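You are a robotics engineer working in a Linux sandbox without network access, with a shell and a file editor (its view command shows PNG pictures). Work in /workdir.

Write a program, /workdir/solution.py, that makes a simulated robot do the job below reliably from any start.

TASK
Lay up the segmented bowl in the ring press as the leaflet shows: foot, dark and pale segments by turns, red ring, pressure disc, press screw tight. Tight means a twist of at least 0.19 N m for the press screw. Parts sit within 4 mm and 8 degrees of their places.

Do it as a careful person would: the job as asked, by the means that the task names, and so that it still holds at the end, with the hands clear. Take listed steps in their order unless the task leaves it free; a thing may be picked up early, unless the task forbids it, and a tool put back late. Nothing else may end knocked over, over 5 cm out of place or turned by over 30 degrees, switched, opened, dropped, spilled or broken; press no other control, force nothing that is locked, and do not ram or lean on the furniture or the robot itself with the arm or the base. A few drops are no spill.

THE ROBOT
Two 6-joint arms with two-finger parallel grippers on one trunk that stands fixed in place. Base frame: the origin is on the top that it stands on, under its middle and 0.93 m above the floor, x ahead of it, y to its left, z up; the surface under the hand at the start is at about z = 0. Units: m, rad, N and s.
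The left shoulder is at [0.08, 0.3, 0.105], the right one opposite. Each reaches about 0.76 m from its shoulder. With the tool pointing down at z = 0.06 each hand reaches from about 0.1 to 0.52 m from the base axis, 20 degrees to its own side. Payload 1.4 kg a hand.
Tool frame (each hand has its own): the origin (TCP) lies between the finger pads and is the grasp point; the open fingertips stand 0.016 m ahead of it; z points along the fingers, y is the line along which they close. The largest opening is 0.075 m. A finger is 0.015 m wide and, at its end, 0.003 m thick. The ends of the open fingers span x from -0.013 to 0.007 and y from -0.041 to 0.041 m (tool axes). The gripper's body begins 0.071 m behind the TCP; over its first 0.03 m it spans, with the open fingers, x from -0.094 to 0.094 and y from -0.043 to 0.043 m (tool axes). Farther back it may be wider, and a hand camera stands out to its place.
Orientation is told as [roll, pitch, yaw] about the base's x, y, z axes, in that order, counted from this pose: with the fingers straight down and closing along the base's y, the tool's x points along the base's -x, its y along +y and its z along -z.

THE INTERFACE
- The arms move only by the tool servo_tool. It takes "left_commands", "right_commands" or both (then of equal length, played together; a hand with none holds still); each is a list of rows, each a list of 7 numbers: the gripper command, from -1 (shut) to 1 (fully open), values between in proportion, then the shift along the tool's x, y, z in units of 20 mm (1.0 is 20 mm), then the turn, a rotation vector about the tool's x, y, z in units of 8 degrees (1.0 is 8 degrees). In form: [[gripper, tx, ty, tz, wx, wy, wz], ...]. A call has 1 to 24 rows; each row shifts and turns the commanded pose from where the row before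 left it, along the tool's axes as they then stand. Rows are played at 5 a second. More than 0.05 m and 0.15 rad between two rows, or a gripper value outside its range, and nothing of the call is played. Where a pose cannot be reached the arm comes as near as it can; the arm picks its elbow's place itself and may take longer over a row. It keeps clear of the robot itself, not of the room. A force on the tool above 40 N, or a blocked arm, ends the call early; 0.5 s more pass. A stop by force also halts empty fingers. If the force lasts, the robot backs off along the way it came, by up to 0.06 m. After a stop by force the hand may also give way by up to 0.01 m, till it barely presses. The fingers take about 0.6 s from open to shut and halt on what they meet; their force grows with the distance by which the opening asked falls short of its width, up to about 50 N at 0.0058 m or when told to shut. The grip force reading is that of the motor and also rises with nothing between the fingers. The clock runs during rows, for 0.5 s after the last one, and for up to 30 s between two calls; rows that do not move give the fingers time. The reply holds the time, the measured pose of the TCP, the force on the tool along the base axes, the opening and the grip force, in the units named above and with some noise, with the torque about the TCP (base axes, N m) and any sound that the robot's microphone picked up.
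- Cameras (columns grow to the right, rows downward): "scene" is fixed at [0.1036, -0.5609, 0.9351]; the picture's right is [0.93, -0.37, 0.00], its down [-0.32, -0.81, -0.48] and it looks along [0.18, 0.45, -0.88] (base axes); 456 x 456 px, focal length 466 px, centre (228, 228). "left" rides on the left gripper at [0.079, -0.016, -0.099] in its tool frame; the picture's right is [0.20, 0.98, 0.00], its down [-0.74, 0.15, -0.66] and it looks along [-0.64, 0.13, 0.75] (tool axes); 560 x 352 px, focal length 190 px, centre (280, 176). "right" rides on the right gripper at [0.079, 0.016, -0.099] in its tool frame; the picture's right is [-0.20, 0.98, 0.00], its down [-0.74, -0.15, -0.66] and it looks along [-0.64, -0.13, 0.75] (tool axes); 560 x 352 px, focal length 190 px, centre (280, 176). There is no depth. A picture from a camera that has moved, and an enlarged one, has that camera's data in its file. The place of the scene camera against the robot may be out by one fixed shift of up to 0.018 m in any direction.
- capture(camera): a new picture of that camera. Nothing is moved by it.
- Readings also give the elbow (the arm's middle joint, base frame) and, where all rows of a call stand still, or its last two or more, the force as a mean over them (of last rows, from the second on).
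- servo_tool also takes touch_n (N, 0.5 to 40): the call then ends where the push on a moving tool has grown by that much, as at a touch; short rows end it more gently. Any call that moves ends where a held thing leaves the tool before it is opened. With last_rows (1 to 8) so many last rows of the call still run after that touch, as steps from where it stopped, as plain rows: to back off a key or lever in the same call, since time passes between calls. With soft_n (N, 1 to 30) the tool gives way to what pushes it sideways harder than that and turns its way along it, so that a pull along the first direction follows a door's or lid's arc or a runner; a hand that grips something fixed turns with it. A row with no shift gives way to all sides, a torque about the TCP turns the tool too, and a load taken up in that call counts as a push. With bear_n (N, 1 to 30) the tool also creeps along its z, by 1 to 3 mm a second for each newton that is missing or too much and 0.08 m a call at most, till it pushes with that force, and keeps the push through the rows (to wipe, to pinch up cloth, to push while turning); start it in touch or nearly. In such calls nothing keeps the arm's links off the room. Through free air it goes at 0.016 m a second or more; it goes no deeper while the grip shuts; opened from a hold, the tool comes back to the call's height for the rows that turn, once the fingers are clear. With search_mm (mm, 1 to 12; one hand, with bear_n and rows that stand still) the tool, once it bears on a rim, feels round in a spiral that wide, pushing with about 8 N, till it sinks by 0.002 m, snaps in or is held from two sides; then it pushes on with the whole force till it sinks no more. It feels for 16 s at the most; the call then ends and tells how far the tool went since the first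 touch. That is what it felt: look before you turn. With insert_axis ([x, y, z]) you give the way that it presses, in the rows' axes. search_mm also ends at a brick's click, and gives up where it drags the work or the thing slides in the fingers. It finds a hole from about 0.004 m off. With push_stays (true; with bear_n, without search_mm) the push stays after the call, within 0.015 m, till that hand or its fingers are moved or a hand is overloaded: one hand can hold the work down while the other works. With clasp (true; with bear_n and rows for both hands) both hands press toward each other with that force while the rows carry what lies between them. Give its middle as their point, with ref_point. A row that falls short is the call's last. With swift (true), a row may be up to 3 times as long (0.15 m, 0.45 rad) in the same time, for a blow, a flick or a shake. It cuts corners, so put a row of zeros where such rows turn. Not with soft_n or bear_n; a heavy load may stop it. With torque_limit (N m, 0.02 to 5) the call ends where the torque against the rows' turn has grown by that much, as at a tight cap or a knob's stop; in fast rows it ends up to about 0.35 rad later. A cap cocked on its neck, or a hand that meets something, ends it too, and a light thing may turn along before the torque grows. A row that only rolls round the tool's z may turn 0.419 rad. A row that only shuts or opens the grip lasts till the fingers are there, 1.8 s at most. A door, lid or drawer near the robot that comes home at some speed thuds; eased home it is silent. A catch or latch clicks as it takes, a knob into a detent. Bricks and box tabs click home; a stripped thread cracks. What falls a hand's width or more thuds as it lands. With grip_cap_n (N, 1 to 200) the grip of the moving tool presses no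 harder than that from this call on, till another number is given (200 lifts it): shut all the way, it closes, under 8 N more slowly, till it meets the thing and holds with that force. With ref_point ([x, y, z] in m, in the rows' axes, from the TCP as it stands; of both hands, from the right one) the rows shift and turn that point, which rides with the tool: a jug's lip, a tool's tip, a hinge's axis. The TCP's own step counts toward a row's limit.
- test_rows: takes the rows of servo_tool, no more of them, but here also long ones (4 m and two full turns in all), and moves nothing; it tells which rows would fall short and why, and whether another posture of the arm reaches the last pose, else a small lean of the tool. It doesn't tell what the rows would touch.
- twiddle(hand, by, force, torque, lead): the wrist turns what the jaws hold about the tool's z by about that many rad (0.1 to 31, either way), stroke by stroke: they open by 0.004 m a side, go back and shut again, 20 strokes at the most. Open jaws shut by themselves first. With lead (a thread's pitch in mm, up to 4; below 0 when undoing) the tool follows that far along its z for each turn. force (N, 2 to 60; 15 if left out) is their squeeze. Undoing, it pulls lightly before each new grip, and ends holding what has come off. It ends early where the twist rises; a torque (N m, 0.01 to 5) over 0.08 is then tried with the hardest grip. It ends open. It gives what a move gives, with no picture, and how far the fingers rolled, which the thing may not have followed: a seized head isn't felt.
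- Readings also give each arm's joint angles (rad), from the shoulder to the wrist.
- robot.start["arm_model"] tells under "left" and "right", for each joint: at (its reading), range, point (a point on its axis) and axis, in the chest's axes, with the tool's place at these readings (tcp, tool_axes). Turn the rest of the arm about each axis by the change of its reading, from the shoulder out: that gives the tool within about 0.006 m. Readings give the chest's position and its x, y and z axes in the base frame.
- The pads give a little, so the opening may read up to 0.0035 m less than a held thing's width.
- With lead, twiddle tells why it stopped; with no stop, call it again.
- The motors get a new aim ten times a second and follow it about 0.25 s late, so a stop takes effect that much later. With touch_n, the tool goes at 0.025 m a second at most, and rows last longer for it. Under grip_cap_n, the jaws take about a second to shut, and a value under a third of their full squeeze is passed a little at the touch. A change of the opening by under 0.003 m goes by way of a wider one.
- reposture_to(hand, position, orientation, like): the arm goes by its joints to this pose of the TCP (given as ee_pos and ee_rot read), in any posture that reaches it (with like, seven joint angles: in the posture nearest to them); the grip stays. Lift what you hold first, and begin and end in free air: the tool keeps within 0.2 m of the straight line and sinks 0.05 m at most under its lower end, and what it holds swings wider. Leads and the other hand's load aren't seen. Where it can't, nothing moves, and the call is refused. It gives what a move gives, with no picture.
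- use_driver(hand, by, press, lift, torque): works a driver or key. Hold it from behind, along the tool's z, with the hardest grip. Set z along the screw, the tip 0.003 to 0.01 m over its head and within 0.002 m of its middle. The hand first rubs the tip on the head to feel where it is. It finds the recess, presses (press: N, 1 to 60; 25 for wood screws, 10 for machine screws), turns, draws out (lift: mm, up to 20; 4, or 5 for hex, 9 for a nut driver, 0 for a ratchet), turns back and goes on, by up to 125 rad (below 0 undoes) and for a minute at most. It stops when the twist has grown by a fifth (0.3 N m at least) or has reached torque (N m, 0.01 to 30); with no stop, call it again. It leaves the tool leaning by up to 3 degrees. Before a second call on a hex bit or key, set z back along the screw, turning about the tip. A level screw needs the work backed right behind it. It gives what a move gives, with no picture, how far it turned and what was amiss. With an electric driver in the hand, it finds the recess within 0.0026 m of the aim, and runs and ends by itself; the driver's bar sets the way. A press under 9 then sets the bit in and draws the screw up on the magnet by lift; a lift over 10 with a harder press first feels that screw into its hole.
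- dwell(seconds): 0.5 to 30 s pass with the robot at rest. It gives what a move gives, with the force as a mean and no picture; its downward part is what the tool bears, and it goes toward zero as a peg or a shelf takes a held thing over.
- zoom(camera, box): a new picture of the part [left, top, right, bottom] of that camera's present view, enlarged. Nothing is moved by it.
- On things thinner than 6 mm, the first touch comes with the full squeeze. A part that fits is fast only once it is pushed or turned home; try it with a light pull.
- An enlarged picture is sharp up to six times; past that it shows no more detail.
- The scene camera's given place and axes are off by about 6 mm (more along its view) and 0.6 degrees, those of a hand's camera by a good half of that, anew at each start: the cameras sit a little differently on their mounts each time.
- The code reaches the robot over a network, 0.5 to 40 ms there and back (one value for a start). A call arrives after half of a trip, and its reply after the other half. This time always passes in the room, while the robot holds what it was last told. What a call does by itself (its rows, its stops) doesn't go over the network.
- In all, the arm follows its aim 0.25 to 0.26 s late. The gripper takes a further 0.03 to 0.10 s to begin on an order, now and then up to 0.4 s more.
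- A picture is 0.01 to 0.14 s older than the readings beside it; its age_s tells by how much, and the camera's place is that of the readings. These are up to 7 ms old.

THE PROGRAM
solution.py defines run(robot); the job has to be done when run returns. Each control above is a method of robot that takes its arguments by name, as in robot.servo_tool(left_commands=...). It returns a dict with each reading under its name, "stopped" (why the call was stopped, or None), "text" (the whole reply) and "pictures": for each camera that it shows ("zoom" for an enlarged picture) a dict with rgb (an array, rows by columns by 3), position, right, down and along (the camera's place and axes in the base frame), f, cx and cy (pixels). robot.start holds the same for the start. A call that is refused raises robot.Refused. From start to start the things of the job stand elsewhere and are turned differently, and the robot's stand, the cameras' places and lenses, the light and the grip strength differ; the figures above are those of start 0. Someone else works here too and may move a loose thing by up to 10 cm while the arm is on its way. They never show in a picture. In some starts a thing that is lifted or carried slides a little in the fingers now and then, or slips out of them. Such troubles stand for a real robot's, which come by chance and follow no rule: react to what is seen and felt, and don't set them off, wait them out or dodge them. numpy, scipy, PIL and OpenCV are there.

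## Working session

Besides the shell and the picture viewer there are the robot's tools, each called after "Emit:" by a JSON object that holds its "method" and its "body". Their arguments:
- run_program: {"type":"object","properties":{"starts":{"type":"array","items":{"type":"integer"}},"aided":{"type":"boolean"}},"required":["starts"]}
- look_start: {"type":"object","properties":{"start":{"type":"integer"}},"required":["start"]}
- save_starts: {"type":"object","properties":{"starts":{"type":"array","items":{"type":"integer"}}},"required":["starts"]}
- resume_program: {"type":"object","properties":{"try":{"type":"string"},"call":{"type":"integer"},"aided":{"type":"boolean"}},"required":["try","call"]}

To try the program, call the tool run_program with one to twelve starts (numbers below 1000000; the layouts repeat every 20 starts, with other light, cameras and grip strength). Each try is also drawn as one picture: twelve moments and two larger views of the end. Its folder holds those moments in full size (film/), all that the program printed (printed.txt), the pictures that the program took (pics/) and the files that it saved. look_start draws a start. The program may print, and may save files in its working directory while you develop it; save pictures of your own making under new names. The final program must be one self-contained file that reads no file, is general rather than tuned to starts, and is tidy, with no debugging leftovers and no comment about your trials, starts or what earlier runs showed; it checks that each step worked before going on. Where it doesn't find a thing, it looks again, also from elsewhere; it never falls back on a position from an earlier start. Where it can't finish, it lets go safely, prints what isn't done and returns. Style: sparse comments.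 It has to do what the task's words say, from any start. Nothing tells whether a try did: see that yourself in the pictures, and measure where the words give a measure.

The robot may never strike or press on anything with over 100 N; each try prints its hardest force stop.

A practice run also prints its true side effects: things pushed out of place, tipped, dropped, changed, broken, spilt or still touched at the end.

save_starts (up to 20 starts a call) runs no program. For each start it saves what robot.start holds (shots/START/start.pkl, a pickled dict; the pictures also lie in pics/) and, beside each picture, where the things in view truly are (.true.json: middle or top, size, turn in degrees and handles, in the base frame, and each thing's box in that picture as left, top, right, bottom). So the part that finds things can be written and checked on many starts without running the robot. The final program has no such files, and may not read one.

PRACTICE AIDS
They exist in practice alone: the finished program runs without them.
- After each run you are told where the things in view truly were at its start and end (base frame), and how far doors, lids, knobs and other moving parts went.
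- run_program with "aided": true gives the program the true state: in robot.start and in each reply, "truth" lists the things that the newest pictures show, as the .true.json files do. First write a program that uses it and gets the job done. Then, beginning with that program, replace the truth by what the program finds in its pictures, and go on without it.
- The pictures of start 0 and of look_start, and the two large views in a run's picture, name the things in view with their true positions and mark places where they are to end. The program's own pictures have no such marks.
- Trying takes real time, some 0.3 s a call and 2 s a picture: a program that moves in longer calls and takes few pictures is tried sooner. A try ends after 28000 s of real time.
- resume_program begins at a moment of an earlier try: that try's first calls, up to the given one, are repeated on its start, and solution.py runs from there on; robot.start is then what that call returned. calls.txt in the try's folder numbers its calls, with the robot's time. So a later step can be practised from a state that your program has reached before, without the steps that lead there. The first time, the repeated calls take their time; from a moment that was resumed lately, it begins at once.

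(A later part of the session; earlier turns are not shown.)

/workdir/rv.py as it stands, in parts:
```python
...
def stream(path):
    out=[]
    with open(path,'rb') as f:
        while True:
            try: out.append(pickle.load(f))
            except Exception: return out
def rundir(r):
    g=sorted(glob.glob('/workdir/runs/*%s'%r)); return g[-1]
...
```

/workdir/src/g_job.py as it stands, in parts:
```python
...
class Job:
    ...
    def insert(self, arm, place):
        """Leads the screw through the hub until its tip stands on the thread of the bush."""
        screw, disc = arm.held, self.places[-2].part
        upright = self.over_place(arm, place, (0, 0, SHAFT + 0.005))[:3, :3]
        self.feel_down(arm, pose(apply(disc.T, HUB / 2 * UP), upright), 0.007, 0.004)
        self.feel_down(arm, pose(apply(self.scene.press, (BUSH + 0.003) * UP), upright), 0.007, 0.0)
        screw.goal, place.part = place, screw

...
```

```bash
cd /workdir && grep -n -B16 -A6 -m1 "force on the tool passed" runs/023_start36/notes.txt | grep -v "press off" | cut -c1-130; python - <<'E'
import sys; sys.path.insert(0,'/workdir')
from rv import *
for n,name,kw,rep in stream(rundir('023_start36')+'/replies.pkl'):
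    if rep.get('stopped') and 'torque' not in rep['stopped']: print(n,rep['stopped'][:200],rep['right_ft_force'],np.round(kw['right_commands'],2).tolist())
E
```

```text
646-steer [5.2 2.5 14.0 0.6 0.3 -0.2]
647-   tries 4 [3.4 2.2 13.0 1.3 0.7 -0.2]
648-hold 493 0.821 1 [0.0 -0.0 0.0 -0.3 -0.6 0.1] gap 0.031
649-press 493 (0.621 0.948 116)
651-seat [2.0 0.6 23.7 1.7 1.1 0.1] (-1.9 -1.9 17.6)
652-hold 496 0.813 0.988 [0.1 -0.0 0.1 0.1 -0.1 -0.1] gap 0.031
653-press 496 (0.572 0.86 121)
655-steer [2.2 -6.6 13.8 0.3 0.3 0.4]
656-   tries 4 [1.6 -2.0 12.2 0.3 0.8 -0.1]
657-hold 503 0.747 0.958 [0.2 -0.1 0.5 -0.4 -1.8 -0.2] gap 0.031
658-press 503 (0.644 0.973 112)
660-steer [1.0 6.2 14.6 0.8 0.1 -0.7]
661:stopped right stopped in row 4 (right hand): the force on the tool passed its limit  ()
662-   tries 4 [0.3 -0.7 -1.8 -0.4 0.1 0.0]
663-hold 509 0.582 0.722 [-1.2 0.7 -0.7 0.2 -3.7 1.0] gap 0.031
664-press 509 (0.519 0.873 110)
666-seat [-2.5 -3.3 1.5 -1.0 -4.5 1.2] (1.3 1.3 4.4)
667-hold 512 0.706 0.797 [0.8 -0.3 0.6 0.1 -0.6 -0.2] gap 0.031
505 stopped in row 4 (right hand): the force on the tool passed its limit at 40 N (the readings are from after the stop); the commanded pose is now the measured one [0.8, 0.6, 0.3] [[-1.0, -0.15, -0.26, -0.52, 0.15, -0.16, -0.03], [-1.0, 0.05, 0.1, 0.17, -0.05, 0.05, 0.01], [-1.0, 0.05, 0.08, 0.17, -0.05, 0.05, 0.01], [-1.0, 0.05, 0.08, 0.17, -0.05, 0.05, 0.01]]
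1304 stopped in row 4 (right hand): the force on the tool passed its limit at 40 N (the readings are from after the stop); the commanded pose is now the measured one [-0.3, 0.9, 1.8] [[-1.0, -0.03, -0.07, -0.22, -0.09, 0.04, -0.02], [-1.0, 0.1, -0.03, 0.17, 0.08, 0.08, -0.04], [-1.0, 0.08, 0.0, 0.17, 0.06, 0.07, -0.03], [-1.0, 0.06, 0.0, 0.16, 0.06, 0.07, -0.02]]
1583 stopped in row 1 (right hand): the arm was blocked; the commanded pose is now the measured one [0.5, -0.4, 5.5] [[-1.0, -0.61, -0.25, -0.38, 0.11, -0.38, 0.03], [-1.0, 0.18, 0.08, 0.09, -0.03, 0.1, -0.01], [-1.0, 0.15, 0.06, 0.09, -0.03, 0.09, -0.01], [-1.0, 0.15, 0.06, 0.09, -0.03, 0.09, -0.01], [-1.0, 0.15, 0.06, 0.09, -0.03, 0.09, -0.01]]
```

```bash
cd /workdir && sed -n '1,646p' runs/023_start36/notes.txt | grep -vE "^press|^hold|near|grasp|CHECK" | tail -32 | cut -c1-130;  python rv.py 023_start36 468 480 484 493
```

```text
route 0 0.00149 (0.0187 0.03)
in hand [0.9 0.1 -1.2 0.1 0.3 0.0]
route 0 0.002 (0.0191 0.0207)
steer [-0.4 -1.3 -1.0 0.4 1.2 0.5]
   tries 0 [-0.4 -1.3 -1.0 0.4 1.2 0.5]
steer [0.9 -1.2 0.1 -0.1 0.6 0.1]
   tries 0 [0.9 -1.2 0.1 -0.1 0.6 0.1]
steer [-0.6 1.6 1.7 0.2 -0.2 0.0]
   tries 1 [0.1 -0.4 -1.0 0.0 -0.1 0.0]
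seat [-0.2 -0.1 0.1 -0.2 -0.1 -0.2] (1.5 1 1.8)
   laid 438 walnut segment at 180 degrees 0.524 34 (-0.945 0.578 -0.138) (-0.193 0.092 -0.927)
   laid 438 walnut segment at 0 degrees 0.834 52 (1.52 -0.24 0.0452) (0.185 -0.0337 -0.938)
   laid 438 maple segment at 45 degrees 0.423 88 (0.227 -0.299 -0.0948) (0.229 -0.102 -0.694)
   laid 438 walnut segment at 90 degrees 0.771 60 (-0.985 -0.0792 -0.0548) (-0.314 0.102 0.598)
   laid 438 maple segment at 135 degrees 0.55 51 (-0.431 0.109 -0.216) (-0.327 -0.0165 0.104)
   laid 438 red segment at 202.5 degrees 0.863 31 (-0.936 0.0458 0.0189) (0.0532 0.0631 0.548)
   laid 438 red segment at 247.5 degrees 0.775 74 (-0.2 0.456 -0.355) (0.331 -0.0206 -0.165)
   laid 438 red segment at 292.5 degrees 0.944 64 (0.396 -0.104 -0.134) (-0.0715 -0.0506 -0.139)
MOVE 378 438 red segment at 337.5 degrees right [166.2 -354.1 12.8 -0.9 -0.7 106.9] 15 1.72 False
route 0 0.002 (0.019 0.0203)
in hand [1.3 0.1 1.1 0.8 -1.1 -0.1]
route 0 0.002 (0.00716 0.0208)
steer [5.3 -4.6 2.3 -0.9 0.7 0.5]
   tries 4 [-5.1 2.3 1.0 0.8 1.2 0.0]
steer [6.1 -2.9 14.5 0.2 0.1 -0.2]
   tries 4 [7.4 -3.9 12.5 -0.0 -0.1 -0.0]
steer [7.6 2.9 14.2 0.9 0.1 -0.2]
   tries 4 [6.1 0.8 13.5 1.1 -0.0 -0.2]
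seat [5.2 -0.6 24.1 2.0 1.1 -0.3] (-2.3 -2.9 11.9)
steer [6.0 -8.1 14.0 -0.2 -0.1 0.3]
   tries 4 [5.5 -4.9 12.3 -0.1 0.0 -0.1]
steer [5.2 2.5 14.0 0.6 0.3 -0.2]
```

View /workdir/v/a.png

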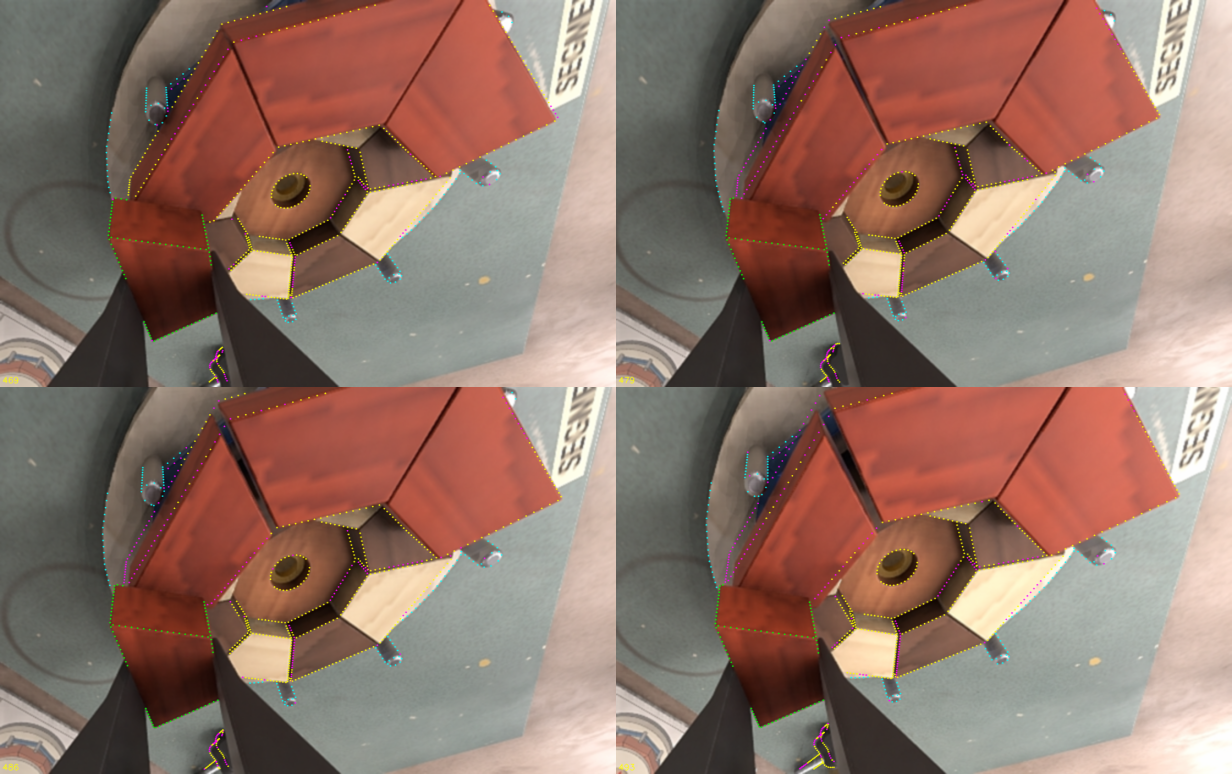

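```bash
cd /workdir && ls && wc -l src/*.py && cat src/g_job.py
```

```text
__pycache__
build.py
cmdv.py
devarm.py
dv.py
e1.py
ed.py
lag.py
lg.py
lg.sh
mont.py
pics
runs
rv.py
shots
sm.sh
solution.py
src
src_v1
src_v2
src_v3
start0
t1.py
t10.py
t11.py
t12.py
t13.py
t14.py
t15.py
t16.py
t17.py
t18.py
t19.py
t2.py
t20.py
t21.py
t22.py
t23.py
t24.py
t25.py
t26.py
t27.py
t28.py
t29.py
t3.py
t30.py
t31.py
t32.py
t33.py
t34.py
t35.py
t36.py
t37.py
t38.py
t39.py
t4.py
t40.py
t41.py
t42.py
t43.py
t44.py
t45.py
t46.py
t47.py
t48.py
t49.py
t5.py
t6.py
t7.py
t8.py
t9.py
v
   142 src/a_geom.py
   357 src/b_vision.py
   236 src/c_things.py
   256 src/d_arm.py
   322 src/e_scene.py
   215 src/f_plan.py
   679 src/g_job.py
    84 src/y_dev.py
    11 src/z_main.py
  2302 total
# ---------------------------------------------------------------- the job

WAY_IN = {WALNUT: 0.0055, MAPLE: 0.0055, RED: 0.008}
# A segment is laid this far ahead of its place, since the next ones tend to nudge it back.
LEEWAY = 0.0007
HUB_TOP = 2 * COURSE + PLATE + HUB
HUB_ZONE = slab(ngon(0.03, 8), HUB_TOP - HUB, HUB_TOP)
SHAFT = SCREW_TIP - SCREW_NECK
# The twist that the screw is drawn up to: well over the 0.19 N m asked for, as the reading includes friction.
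TIGHT = 0.5


class Place:
    """Where a part belongs, in the press's frame."""

    def __init__(self, name, kind, layer, T):
        self.name, self.kind, self.layer, self.T = name, kind, layer, T
        self.part = self.doubted = None
        self.redone, self.tried = 0, collections.Counter()


def ring_place(kind, layer, angle, apothem):
    T = turn(z=(angle - 90) * DEG) @ shift(0, apothem, (layer - 0.5) * COURSE)
    return Place(f"{kind.name} segment at {angle} degrees", kind, layer, T)


def lay_up():
    order = (4, 5, 6, 7, 0, 1, 2, 3)
    return [Place("foot", FOOT, 0, shift(z=FOOT_THICK / 2)),
            *(ring_place(MAPLE if i % 2 else WALNUT, 1, 45 * i, 0.0455) for i in order),
            *(ring_place(RED, 2, 45 * i + 22.5, 0.058) for i in order),
            Place("pressure disc", DISC, 3, shift(z=HUB_TOP - HUB / 2)),
            Place("press screw", SCREW, 4, shift(z=HUB_TOP + SCREW_NECK))]


class Job:
    def __init__(self, robot):
        self.robot = robot
        self.arms = [Arm(robot, "left"), Arm(robot, "right")]
        self.scene = Scene()
        self.planner = Planner(self.scene, self.arms)
        self.places = lay_up()
        self.outlooks = [(arm, q) for arm in self.arms for q in self.high_postures(arm)]
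        self.tight = False

    # ------------------------------------------------------------ getting about

    @staticmethod
    def posture(arm, swing, reach, height, roll):
        way = rot(UP * swing)
        T = pose((*(arm.chain.base + way[:, 0] * reach)[:2], height), way @ rot(UP * roll) @ TOOL_DOWN)
        T, lean = arm.eased(T, 5 * DEG)
        return arm.inverse(T) if lean < 35 * DEG else None

    def high_postures(self, arm):
        grid = itertools.product(range(-80, 51, 16), (0.2, 0.28, 0.36), (-105, -55, 0, 55, 105))
        postures = [self.posture(arm, arm.sign * swing * DEG, reach, 0.18, roll * DEG) for swing, reach, roll in grid]
        return [q for q in postures if q is not None and lowest(hand_bulk(75), arm.forward(q)) > 0.15
                and clearance(hand_bulk(75), arm.forward(q), STANDS) > 0.025]

    def park(self, arm):
        fixed = self.planner.obstacles(self.scene.parts)
        for swing in (18, 0, -12):
            q = self.posture(arm, arm.sign * swing * DEG, 0.2, 0.19, 0)
            if clearance(hand_bulk(75), arm.forward(q), fixed) > 0.015:
                break
        if abs(arm.q - q).max() > 12 * DEG:
            arm.swing(self.planner.route(arm, q))

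    def travel(self, arm, q):
        for other in self.arms:
            if other is not arm:
                self.park(other)
        arm.local = np.eye(4)
        arm.swing(self.planner.route(arm, q))

    def travel_over(self, arm, T, height):
        arm.local = np.eye(4)
        over, lean = arm.over(T, height)
        if lean > 1:
            raise Trouble("out of reach")
        self.travel(arm, arm.inverse(over))

    def rise(self, arm, height, step=0.01):
        start = arm.tool
        if norm(start[:2, 3] - arm.chain.base[:2]) < 0.16 and height > 0.02:
            arm.line(arm.over(start, 0.02)[0], step)
        arm.line(arm.over(start, height)[0], step)

    # ------------------------------------------------------------ looking

    def in_sight(self, arm, q, points):
        """How well the camera would see each of the points from a posture, from 0 to 1."""
        tool = arm.forward(q)
        camera = tool @ arm.mount
        local = apply(inv(camera), points)
        far = np.linalg.norm(local, axis=1)
        seen = (abs(local[:, 0]) < 1.25 * local[:, 2]) & (abs(local[:, 1]) < 0.75 * local[:, 2])
        seen &= camera[2, 3] - points[:, 2] > 0.5 * far
        seen[seen] = ~hand_shape(75).hides(arm.mount[:3, 3], apply(inv(tool), points[seen]), 0.008)
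        return seen * np.clip((0.55 - far) / 0.25, 0, 1)

    def usable_outlooks(self):
        fixed = self.planner.obstacles(self.scene.parts)
        return [(arm, q) for arm, q in self.outlooks if clearance(hand_bulk(75), arm.forward(q), fixed) > 0.015]

    def explore(self, points, wish, tries):
        """Goes from outlook to outlook, each time to where most of the wished-for points show."""
        outlooks = self.usable_outlooks()
        sight = np.array([self.in_sight(arm, q, points) for arm, q in outlooks])
        for _ in range(tries):
            effort = np.array([1 + 0.25 * abs(q - arm.q).max() for arm, q in outlooks])
            best = np.argmax(sight @ wish / effort)
            wish = wish * (1 - 0.9 * sight[best])
            sight[best] = 0
            arm, q = outlooks[best]
            self.travel(arm, q)
            yield arm

    def find_press(self):
        points = box((0.3, 0.4), np.arange(-0.3, 0.31, 0.05), (PRESS_TOP,))
        for arm in self.explore(points, np.exp(-(points[:, 1] / 0.2) ** 2), 12):
            view = arm.look()
            arm.find_fingers(view)
            if self.scene.sight_press(arm, view):
                return
        raise Trouble("the press is not to be found")

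    def calibrate(self, arm):
        """Looks at the press from postures that differ as much as they can."""
        rim = apply(self.scene.press, slab(ngon(0.07, 8), 0, 0.01))
        postures = [q for other, q in self.usable_outlooks() if other is arm]
        sight = np.array([self.in_sight(arm, q, rim).mean() for q in postures])
        for _ in range(9):
            if len(arm.sightings) >= 5 and len(arm.mounts) >= 3:
                return
            new = [min((norm((q - old) * (2, 2, 2, 2, 2, 0.6)) for old, *_ in arm.sightings), default=1) for q in postures]
            best = np.argmax(sight * np.minimum(new, 1.5))
            sight[best] = 0
            self.travel(arm, postures[best])
            arm.find_fingers(arm.look())
            self.scene.sight_press(arm, arm.look(apply(self.scene.press, PRESS.corners), 2.5))
        if len(arm.sightings) < 3:
            raise Trouble(f"the {arm.side} hand cannot make out the press")

    def settle_frame(self):
        """Puts the press where the two arms, taken together, saw it."""
        named = np.array([arm.chain.base for arm in self.arms])
        found = np.array([apply(arm.stand, arm.chain.base) for arm in self.arms])
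        named_across, found_across = named[0] - named[1], found[0] - found[1]
        change = turn(z=math.atan2(named_across[1], named_across[0]) - math.atan2(found_across[1], found_across[0]))
        change[:2, 3] = (named.mean(axis=0) - apply(change, found.mean(axis=0)))[:2]
        self.scene.press = change @ self.scene.press
        for arm in self.arms:
            arm.sightings = [(q, self.scene.press, seen, weight) for q, _, seen, weight in arm.sightings]
            for _ in range(3):
                arm.set_error(arm.error + arm.error_step())

    def missing(self):
        return [kind for kind in KINDS if len(self.scene.of_kind(kind)) < kind.count]

    def survey(self, done, near=None):
        """Looks the table over until `done()`; later rounds look closer."""
        cells = self.scene.cells[::3, ::3].reshape(-1, 3)
        cells = cells[(abs(cells[:, 1] - self.scene.press[1, 3]) < 0.52) & (cells[:, 0] > 0.12) & (cells[:, 0] < 0.57)]
        wish = np.ones(len(cells)) if near is None else 0.03 + np.exp(-np.linalg.norm(cells - near, axis=1) / 0.08)
        for count, arm in enumerate(self.explore(cells, wish, 22)):
            self.scene.observe(arm.look())
            for x, y in itertools.product((-0.6, 0.6), (-0.4, 0.4)) if count >= 8 else ():
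                self.scene.observe(arm.look(apply(arm.tool @ arm.mount, box((x - 0.8, x + 0.8), (y - 0.5, y + 0.5), (1,)))))
            if done():
                return True
        return False

    def look_again(self, parts):
        """Looks at loose parts from other sides, and forgets those that no picture bears out."""
        for part in parts:
            part.seen = None
        for arm in self.explore(np.array([part.T[:3, 3] for part in parts]), np.ones(len(parts)), 3):
            self.scene.observe(arm.look())
        self.scene.parts = [part for part in self.scene.parts if part not in parts or part.seen]

    def look_at_hold(self, arm, landmark=False):
        """Measures how the held part sits in the fingers. Returns whether the press, if asked for, was sighted."""
        part = arm.held
        zone, sight = (HUB_ZONE, self.scene.sight_disc) if part.kind is SCREW else (PRESS.corners, self.scene.sight_press)
        points = apply(arm.tool @ arm.hold, part.kind.shape.corners)
        view = arm.look(np.vstack([points, apply(self.scene.press, zone)]) if landmark else points)
        part.T = arm.tool @ arm.hold
        view.hand = [(hand_shape(round(arm.width * 1000)), arm.tool)]
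        others = self.scene.items(part.T, [part])
        axes = arm.hold[:3, :3].T
        fit = Fit(view, part.kind.shape, part.T, spread((2, 1, 2), (1.5, 3, 1.5), axes), others, reaches=(9, 4, 3))
        if fit.score < 0.55:
            for pitch in (0, -15, 15, -30, 30):
                guess = arm.tool @ shift(z=0.008) @ turn(y=pitch * DEG) @ shift(z=-0.008) @ arm.hold
                other = Fit(view, part.kind.shape, guess, spread((5, 1, 5), (2, 8, 2), axes), others, reaches=(24, 9, 4, 3))
                fit = other if other.score > fit.score + 0.03 else fit
        note("hold", view.number, fit.score, fit.cover, millis(inv(part.T) @ fit.T), "gap", arm.gap)  # dev
        if apart(part.T, fit.T) > 0.002 or norm(rotvec(inv(part.T) @ fit.T)) > 4 * DEG: note("SLID", view.number, fit.score, millis(inv(part.T) @ fit.T))  # dev
        if fit.cover > 0.5:
            part.T, part.seen, part.score = fit.T, view, fit.score
            arm.hold = inv(arm.tool) @ part.T
        sighted = not landmark or sight(arm, view)
        record(view, self.scene)  # dev
        if fit.cover <= 0.5:
            raise Trouble("the held part cannot be made out")
        return sighted

    # ------------------------------------------------------------ taking and setting down

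    def approach(self, move):
        """Brings the open hand over the part, following the part if it has been moved."""
        arm, part, grip = move.arm, move.part, move.grip
        for _ in range(4):
            if not self.planner.pick_cost(arm, part, grip) or not arm.clears_body(part.T @ grip.way_in):
                raise Trouble("the part lies otherwise than thought")
            arm.opening, before = self.planner.opening(part, part.T, grip)[0], part.T
            self.travel_over(arm, part.T @ grip.way_in, 0.045)
            view = arm.look()
            self.scene.observe(view)
            if part not in self.scene.parts or part.seen is not view:
                if part in self.scene.parts and part.failures > 1:
                    self.look_again([part])
                raise Trouble("the part is not where it was")
            if apart(before, part.T) < 0.012 and norm(rotvec(inv(before) @ part.T)) < 12 * DEG:
                return

    def pick(self, move):
        arm, part, grip = move.arm, move.part, move.grip
        part.failures += 1
        part.bad_grips.add((arm, grip))
        self.approach(move)
        up = part.T[:3, 2] if tilt_of(part.T) < 50 * DEG else UP
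        for height in (0.02, 0):
            found = self.planner.opening(part, part.T, grip)
            if not found:
                raise Trouble("no room for the fingers")
            arm.opening = found[0]
            if not height:
                arm.settle(pose(up * 0.02) @ part.T @ grip.way_in, (0.003, 0.0015, 0.005), 3)
            target = arm.eased(pose(up * height) @ part.T @ grip.way_in, 0.5 * DEG)[0]
            if arm.line(target, 0.01 if height else 0.006) or apart(arm.tool, target) > 0.007:
                note("blocked", millis(inv(target) @ arm.tool), arm.force)  # dev
                raise Trouble("the hand met something")
            view = arm.look(apply(part.T, part.kind.shape.corners * 1.3))
            fit = Fit(view, part.kind.shape, part.T, spread(2, 2), self.scene.items(part.T, [part]), reaches=(14, 5, 3))
            note("near", view.number, fit.score, fit.cover, millis(inv(part.T) @ fit.T))  # dev
            if fit.cover < 0.55:
                raise Trouble("the part is not where it was")
            part.T = fit.T
            record(view, self.scene)  # dev
        arm.settle(part.T @ grip.way_in, (0.002, 0.0012, 0.0015), 3)
        note("grasp off", millis(inv(part.T @ grip.way_in) @ arm.tool))  # dev
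        arm.grip(0)
        if not grip.width - 0.008 < arm.gap < grip.width + 0.003:
            note("gap", arm.gap, grip.width)  # dev
            arm.grip(found[0])
            raise Trouble("the grip is not as wide as the part")
        arm.held, arm.hold, arm.width, arm.way, arm.origin = part, inv(grip.G), arm.gap + 0.001, grip, part.T
        part.bad_grips.clear()
        self.rise(arm, part.lift, 0.008)
        self.check_grip(arm)
        self.look_at_hold(arm)
        note("in hand", millis(grip.G @ arm.hold))  # dev

    @staticmethod
    def check_grip(arm):
        if arm.has_lost_hold:
            raise Trouble("the part has slipped out")

    def carry(self, arm, T, step=0.008, **options):
        """Moves the held part in a straight line to T."""
        stopped = arm.line(arm.eased(T @ inv(arm.hold), 0.5 * DEG)[0], step, **options)
        self.check_grip(arm)
        arm.held.T = arm.tool @ arm.hold
        return stopped

    def release(self, arm, opening):
        arm.let_go(opening)
        if abs(arm.tool[2, 1]) > 0.5:
            arm.line(arm.eased(arm.tool @ shift(z=-0.03), 0.5 * DEG)[0], 0.005)
        self.rise(arm, 0.03, 0.006)

    def set_down(self, arm, T):
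        """Sets the held part down on the mat."""
        part = arm.held
        self.travel_over(arm, T @ inv(arm.hold), 0.04)
        self.check_grip(arm)
< truncated lines 373-477 >
... def measure(self, view, place):
        """How far the part in a place is off (shift and turn), or None if the picture does not show that."""
        part, others = place.part, self.scene.items(but=[place.part])
        goal = min(self.goals(place), key=lambda T: norm(rotvec(inv(T) @ part.T)))
        level = pose((*part.T[:2, 3], goal[2, 3]), rot(UP * yaw_of(part.T)))
        fit = Fit(view, part.kind.shape, level, spread((1.5, 1.5, 0.3), (0.4, 0.4, 2)), others, reaches=(7, 4, 3))
        if fit.count > 24 and fit.score < 0.7:
            free = Fit(view, part.kind.shape, part.T, spread(2, 3), others, reaches=(9, 4, 3))
            if free.score > max(fit.score + 0.15, 0.55) and free.T[2, 3] > goal[2, 3]:
                fit = free
        if fit.count <= 24 or fit.cover <= 0.6:
            return None
        part.take(fit, view)
        miss = twist_of(inv(goal) @ part.T)
        if part.kind is DISC:
            miss[5] = 0
        note("   laid", view.number, place.name, fit.score, fit.count, miss[:3] * 1000, miss[3:] / DEG)  # dev
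        return miss

    def inspect(self, arm):
        """Measures the parts that have been laid. Returns how far they are off, by place."""
        view = arm.look(apply(self.scene.press, PRESS.corners))
        misses = {}
        if self.scene.sight_press(arm, view):
            filled = [place for place in self.places if place.part and place.kind is not SCREW]
            misses = {place: self.measure(view, place) for place in filled if place.layer >= filled[-1].layer - 1}
        record(view, self.scene)  # dev
        return {place: miss for place, miss in misses.items() if miss is not None}

    def audit(self):
        """Looks the top layer over from several sides. Parts that are not in their places count as loose again."""
        filled = [place for place in self.places if place.part]
        misses = {place: [] for place in filled if place.layer == filled[-1].layer < 4}

        def share(place):
            """The part's error as a share of what is allowed."""
            miss = np.mean(misses[place], axis=0) if misses[place] else np.ones(6)
            return max(norm(miss[:3]) / 0.004, norm(miss[3:]) / (8 * DEG))

        points = np.array([place.part.T[:3, 3] for place in misses])
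        for arm in self.explore(points, np.ones(len(points)), 5) if misses else ():
            for place, miss in self.inspect(arm).items():
                misses.get(place, []).append(miss)
            self.scene.observe(arm.look())
            if all(share(place) < min(0.75, 0.45 + 0.1 * len(misses[place])) for place in misses):
                return
        for place in misses:
            if share(place) > 0.75 + 0.07 * place.redone:
                note("LOOSENED", place.name, share(place))  # dev
                place.doubted, place.part = place.part, None
                place.doubted.goal, place.doubted.score = None, 0.0
                place.redone += 1

    # ------------------------------------------------------------ the press screw

    def feel_down(self, arm, hole, depth, enough):
        """Lowers the held screw's tip into a hole, trying nearer and farther if it lands on the rim."""
        along = unit(np.r_[(hole - arm.tool @ arm.mount)[:2, 3], 0])
        for offset in (-0.0003, -0.0022, 0.0016, -0.004, 0.0034):
            over = pose(along * offset) @ hole @ shift(z=SCREW_TIP)
            self.carry(arm, shift(z=0.004) @ over, 0.006)
            self.steer(arm, shift(z=0.004) @ over, (0.0007, 0.0007, 0.002))
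            self.carry(arm, shift(z=-depth) @ over, 0.003, learn=0)
            self.look_at_hold(arm, True)
            note("tip", millis(inv(hole) @ arm.held.T @ shift(z=-SCREW_TIP)))  # dev
            if arm.held.T[2, 3] < over[2, 3] - enough:
                return
            self.carry(arm, shift(z=0.005) @ arm.held.T, 0.003)
        raise Trouble("the screw does not go in")

    def insert(self, arm, place):
        """Leads the screw through the hub until its tip stands on the thread of the bush."""
        screw, disc = arm.held, self.places[-2].part
        upright = self.over_place(arm, place, (0, 0, SHAFT + 0.005))[:3, :3]
        self.feel_down(arm, pose(apply(disc.T, HUB / 2 * UP), upright), 0.007, 0.004)
        self.feel_down(arm, pose(apply(self.scene.press, (BUSH + 0.003) * UP), upright), 0.007, 0.0)
        screw.goal, place.part = place, screw

    def swivel(self, arm, angle, sink=0.0, step=7 * DEG, **options):
        """Turns the hand about the axis of the press."""
        axis, start = self.scene.press, arm.tool
        count = math.ceil(abs(angle) / step + 1e-6)
        path = [arm.inverse(shift(z=-sink) @ axis @ turn(z=angle * (i + 1) / count) @ inv(axis) @ start) for i in range(count)]
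        if min(arm.chain.margin(q) for q in path) < 0:
            raise Trouble("out of reach")
        return arm.follow(path, 0, **options)

    def knob_grips(self, arm):
        """Tool poses on the knob that the arm can take, by the angle from its own heading."""
        out = self.scene.press[:2, 3] - arm.chain.base[:2]
        knob = pose(apply(self.scene.press, (0, 0, 0)), rot(UP * math.atan2(out[1], out[0])))
        knob[2, 3] = self.places[-1].part.T[2, 3]
        return lambda angle: knob @ knob_grip(angle, 40 * DEG), yaw_of(knob)

    def look_at_screw(self, arm):
        screw = self.places[-1].part
        view = arm.look(np.vstack([apply(screw.T, SCREW.body.corners), apply(self.scene.press, HUB_ZONE)]))
        sighted = self.scene.sight_disc(arm, view)
        fit = Fit(view, SCREW.shape, screw.T, spread((1, 1, 1.5), (0.5, 0.5, 5)), self.scene.items(screw.T, [screw]))
        note("knob", view.number, fit.score, fit.cover, millis(inv(self.scene.press) @ fit.T))  # dev
        record(view, self.scene)  # dev
        if not sighted or fit.cover < 0.45:
            raise Trouble("the knob cannot be made out")
        screw.T = fit.T

    def take_knob(self, arm):
        """Grips the knob anew, as far round to the left as the arm can. Returns how far it can then turn it."""
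        screw = self.places[-1].part
        if arm.held:
            arm.let_go(0.062)
        tool_at, heading = self.knob_grips(arm)
        angles = [angle for angle in np.arange(-58, 69, 3) * DEG if arm.margin(tool_at(angle)) > 3 * DEG]
        if len(angles) < 24:
            raise Trouble("out of reach")
        start = angles[-1] - (angles[-1] + heading - yaw_of(screw.T)) % (60 * DEG)
        if apart(arm.tool, screw.T) < 0.015:
            self.swivel(arm, wrap(heading + start - math.atan2(-arm.tool[0, 1], arm.tool[1, 1])), step=20 * DEG, swift=True)
        else:
            arm.opening = 0.062
            self.travel_over(arm, tool_at(start), 0.03)
            self.look_at_screw(arm)
            arm.line(tool_at(start), 0.008)
        self.look_at_screw(arm)
        arm.settle(self.knob_grips(arm)[0](start), (0.002, 0.0012, 0.0015), 3)
        arm.grip(0)
        if not 0.036 < arm.gap < 0.052:
            arm.grip(0.062)
            raise Trouble("the grip is not as wide as the knob")
        arm.held, arm.hold, arm.width = screw, inv(arm.tool) @ screw.T, 0.04
        return min(start - angles[0], 123 * DEG)

    def draw_up(self, arm):
        """Turns the seated screw on in small steps until the twist is there."""
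        room, start, twists = self.take_knob(arm), arm.aim, []
        while len(twists) * 4 * DEG < min(room, 40 * DEG):
            self.swivel(arm, -4 * DEG, step=2 * DEG)
            twists.append(arm.torque[2])
            if len(twists) >= 3 and np.mean(twists[-2:]) > TIGHT:
                break
        note("twists", twists)  # dev
        return len(twists) >= 3 and np.mean(twists[-2:]) > TIGHT

    def tighten(self):
        """Winds the screw down stroke by stroke, watching it sink, and draws it up tight."""
        place = self.places[-1]
        screw = place.part
        arm = next((arm for arm in self.arms if arm.held), min(self.arms, key=lambda arm: apart(pose(arm.chain.base), screw.T)))
        seat = (self.scene.press @ place.T)[2, 3]
        if arm.held:
            self.swivel(arm, -30 * DEG, 0.002, torque_limit=0.3)
        heights = []
        for _ in range(60):
            room = self.take_knob(arm)
            heights.append(screw.T[2, 3] - seat)
            if len(heights) >= 7 and heights[-1] > 0.006 and heights[-7] - heights[-1] < 0.0008:
                screw.goal = place.part = None
                raise Trouble("the thread does not take")
            stopped = self.swivel(arm, -room, 0.003, torque_limit=0.3)
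            note("stroke", room / DEG, heights[-1] * 1000, arm.torque, arm.gap)  # dev
            if stopped and self.draw_up(arm):
                self.tight = screw.T[2, 3] - seat < 0.0035
                self.release(arm, 0.065)
                if not self.tight:
                    raise Trouble("the screw binds before it bears on the disc")
                return
        raise Trouble("the screw does not come tight")

    # ------------------------------------------------------------ the whole job

    def in_press(self, part):
        return part.goal is None and part.T[2, 3] > PRESS_TOP and norm((part.T - self.scene.press)[:2, 3]) < 0.1

    def free_hands(self):
        """Gets the hands empty and clear after something went wrong. Returns where a part was lost, if one was."""
        lost = None
        for arm in self.arms:
            part = arm.held
            if part and part.goal:
                self.release(arm, arm.width + 0.02)
            elif part and arm.has_lost_hold:
                self.scene.parts.remove(part)
                arm.held, lost = None, part
                arm.grip(arm.width + 0.006)
            if arm.held or arm.tool[2, 3] < 0.06 or apart(arm.tool, self.scene.press) < 0.12:
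                in_hub = arm.held and part.kind is SCREW and self.in_press(part)
                self.rise(arm, max(0.01, PRESS_TOP + HUB_TOP + 0.115 - part.T[2, 3]) if in_hub else 0.04)
            if arm.held:
                spots = self.planner.spots(part, arm.tool[:3, 3])
                T = self.planner.any_stop(arm, part, arm.way, inv(arm.hold), spots)
                self.set_down(arm, arm.origin if T is None else T)
        return lost

    def recover(self):
        at_press = any(apart(arm.tool, self.scene.press) < 0.2 for arm in self.arms)
        lost = self.free_hands()
        if lost:
            note("LOST", lost.kind.name, millis(lost.T))  # dev
            self.survey(lambda: lost.kind not in self.missing(), lost.T[:3, 3])
        if lost or at_press:
            self.audit()

    def next_move(self, place):
        """What to do toward filling a place: clear the press, fetch a part, or make room to get at one."""
        loose = [part for part in self.scene.parts if part.goal is None and part.kind is not BLOCK]
        strays = [part for part in loose if self.in_press(part)]
        wanted = [part for part in strays or loose if part.kind is place.kind]
        move = self.planner.plan(wanted, self.goals(place), place.tried) if wanted else None
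        if move is None and strays:
            move = self.planner.aside(self.planner.picks(strays, spare=True))
        if move is None and not strays and any(part.failures > 1 for part in wanted):
            near = [part for part in loose if part not in wanted and any(apart(part.T, other.T) < 0.09 for other in wanted)]
            move = self.planner.aside(self.planner.picks(near, spare=True))
        return move, strays or wanted

    def advance(self, place):
        """Makes one move toward filling a place."""
        move, parts = self.next_move(place)
        if not parts:
            note("SEARCH", place.name)  # dev
            found = self.survey(lambda: any(part.goal is None for part in self.scene.of_kind(place.kind)))
            if not found and place.doubted:
                # It is nowhere else, so it still lies in its place.
                place.part, place.doubted.goal = place.doubted, place
                self.scene.parts.append(place.part)
        elif move is None:
            note("NO MOVE", place.name, [millis(part.T) for part in parts])  # dev
            for part in parts:
                part.failures += 1
            self.look_again(parts)
        else:
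            note("MOVE", self.robot.t, self.robot.count, place.name, move.arm.side, millis(move.part.T), (move.part.kind.grips + move.part.kind.spares).index(move.grip), move.cost, move.stop is not None and millis(move.stop))  # dev
            self.pick(move)
            place.doubted = None
            place.tried[move.arm, move.grip] += move.stop is None
            if move.stop is not None:
                self.set_down(move.arm, move.stop)
            elif place.kind is SCREW:
                self.insert(move.arm, place)
            else:
                self.lay(move.arm, place)
                if all(other.part for other in self.places if other.layer == place.layer):
                    self.audit()

    def prepare(self):
        for arm in self.arms:
            arm.opening = OPEN
            arm.swing([arm.q - (0, 16 * DEG, 0, 0, 0, 0)])
        self.find_press()
        for arm in self.arms:
            self.calibrate(arm)
        self.settle_frame()
        self.survey(lambda: not self.missing())
        note("press", millis(self.scene.press), "missing", [kind.name for kind in self.missing()], len(self.scene.parts))  # dev

    def work(self):
        """Fills the places in their order and tightens the screw, with a limited number of tries for each."""
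        tries, troubled = collections.Counter(), False
        while not self.tight:
            place = next((place for place in self.places if place.part is None), None)
            tries[place] += 1
            if tries[place] > (40 if place else 10):
                return
            if not troubled and not any(arm.held for arm in self.arms): checkpoint(self)  # dev
            try:
                if troubled:
                    self.recover()
                    troubled = False
                elif place:
                    self.advance(place)
                else:
                    self.tighten()
            except (Trouble, self.robot.Refused) as trouble:
                print(f"{place.name if place else 'tightening'}: {trouble}")
                note("TROUBLE", self.robot.count, trouble)  # dev
                troubled = True

    def finish(self):
        """Leaves the hands empty and clear, and tells what is not done."""
        for _ in range(3):
            with contextlib.suppress(Trouble, self.robot.Refused):
                self.free_hands()
                for arm in self.arms:
                    self.park(arm)
                break
        undone = [place.name for place in self.places if place.part is None] + ["tightening"] * (not self.tight)
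        print("Not done: " + ", ".join(undone) if undone else "The bowl is laid up and the press screw is tight.")
```

```bash
cd /workdir && sed -n 262,375p src/g_job.py
```

```text
        self.rise(arm, part.lift, 0.008)
        self.check_grip(arm)
        self.look_at_hold(arm)
        note("in hand", millis(grip.G @ arm.hold))  # dev

    @staticmethod
    def check_grip(arm):
        if arm.has_lost_hold:
            raise Trouble("the part has slipped out")

    def carry(self, arm, T, step=0.008, **options):
        """Moves the held part in a straight line to T."""
        stopped = arm.line(arm.eased(T @ inv(arm.hold), 0.5 * DEG)[0], step, **options)
        self.check_grip(arm)
        arm.held.T = arm.tool @ arm.hold
        return stopped

    def release(self, arm, opening):
        arm.let_go(opening)
        if abs(arm.tool[2, 1]) > 0.5:
            arm.line(arm.eased(arm.tool @ shift(z=-0.03), 0.5 * DEG)[0], 0.005)
        self.rise(arm, 0.03, 0.006)

    def set_down(self, arm, T):
        """Sets the held part down on the mat."""
        part = arm.held
        self.travel_over(arm, T @ inv(arm.hold), 0.04)
        self.check_grip(arm)
        with contextlib.suppress(Trouble):
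            self.look_at_hold(arm)
        self.scene.observe(arm.look(), part)
        if T is not arm.origin and clearance(part.kind.shape, T, self.scene.items(T, [part])) < 0.002:
            raise Trouble("the place is not free")
        self.carry(arm, shift(z=0.005) @ T)
        self.carry(arm, shift(z=-0.002) @ T, 0.003, learn=0)
        note("set down", millis(inv(T) @ part.T))  # dev
        self.release(arm, arm.width + 0.01)
        self.scene.observe(arm.look())
        part.failures = max(0, part.failures - 1)

    # ------------------------------------------------------------ laying up

    def goals(self, place):
        T = self.scene.press @ place.T
        return [T @ turn(z=angle) for angle in np.arange(0, 2 * math.pi - 1e-6, place.kind.period)]

    def steer(self, arm, target, within, rounds=2, **options):
        """Brings the held part to a pose, by sight, to within the given distances along its own axes."""
        for _ in range(rounds):
            self.look_at_hold(arm, True)
            note("steer", millis(inv(target) @ arm.held.T))  # dev
            for tries in range(5):
                miss = twist_of(inv(target) @ arm.held.T)
                if miss[2] > 0.007:
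                    raise Trouble("something is in the way")
                if (abs(miss[:3]) < within).all() and norm(miss[3:]) < 1.5 * DEG:
                    break
                self.carry(arm, target, 0.004, **options)
            note("   tries", tries, millis(inv(target) @ arm.held.T))  # dev
            if tries == 0:
                return

    def over_place(self, arm, place, offset):
        """Takes the held part over its place. Returns the pose in which it is to be laid."""
        found = self.planner.best_goal(arm, arm.held, self.goals(place), inv(arm.hold), arm.width, 0.5 * DEG)
        if not found:
            raise Trouble("the part cannot be laid as it is held")
        self.travel_over(arm, found[0] @ pose(offset) @ inv(arm.hold), 0.015)
        self.check_grip(arm)
        if not self.look_at_hold(arm, True):
            self.rise(arm, 0.03)
            if not self.look_at_hold(arm, True):
                raise Trouble("the press cannot be made out")
        return min(self.goals(place), key=lambda T: norm(rotvec(inv(T) @ found[0])))

    def lower_foot(self, arm, goal, attempt):
        """Tilted, the near side of the foot's bore dips beside the bush and is then pushed up to it."""
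        away = unit(np.r_[goal[:2, 3] - arm.chain.base[:2], 0])

        def at(out, up, tilt):
            return pose(goal[:3, 3] + away * out + UP * up, rot(np.cross(away, UP) * tilt * DEG) @ goal[:3, :3])

        self.carry(arm, at(-0.0027, 0.008, 6))
        self.steer(arm, at(-0.0027, 0.008, 6), (0.0007, 0.0007, 0.0015))
        for stage in ((-0.0027, 0.0025, 6), (0.004, 0.0015, 6), (0.001, -0.002, 0)):
            self.carry(arm, at(*stage), 0.002, learn=0)
            note("   nest", millis(inv(at(0, 0, 0)) @ arm.held.T), away @ (arm.held.T - goal)[:3, 3] * 1000)  # dev

    def lower_segment(self, arm, goal, attempt):
        """A segment comes in from outside, above the fence or pin, so that it wedges in between its neighbours."""
        out, goal = WAY_IN[arm.held.kind], goal @ shift(-LEEWAY)
        if not attempt:
            self.carry(arm, goal @ shift(0, out, 0.030))
            self.steer(arm, goal @ shift(0, out, 0.030), (0.001, 0.0015, 0.003), 1)
        self.carry(arm, goal @ shift(0, out, 0.0095), 0.005)
        self.steer(arm, goal @ shift(0, out, 0.0095), (0.001, 0.002, 0.0015), 1)
        inward = -0.001 * attempt
        self.carry(arm, goal @ shift(0, inward, 0.0095), 0.003, learn=0)
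        self.steer(arm, goal @ shift(0, inward, 0.0095), (0.001, 0.0008, 0.002), 1, learn=0)
        self.carry(arm, goal @ shift(0, inward, -0.0015), 0.003, learn=0)
        push = np.array([0, inward])
        for _ in range(3):
            miss = twist_of(inv(goal) @ arm.held.T)
            if miss[2] > 0.0025 or norm(miss[:2]) < 0.0015:
                return
            note("   slide", miss[:3] * 1000)  # dev
            push = np.clip(push - 0.8 * miss[:2], -0.005, 0.005)
            self.carry(arm, goal @ shift(*push, 0.0003), 0.002, learn=0)

    def lower_disc(self, arm, goal, attempt):
        self.carry(arm, goal @ shift(z=0.004))
        self.steer(arm, goal @ shift(z=0.004), (0.0006, 0.0006, 0.0015))
        self.carry(arm, goal @ shift(z=-0.001), 0.003, learn=0)
```

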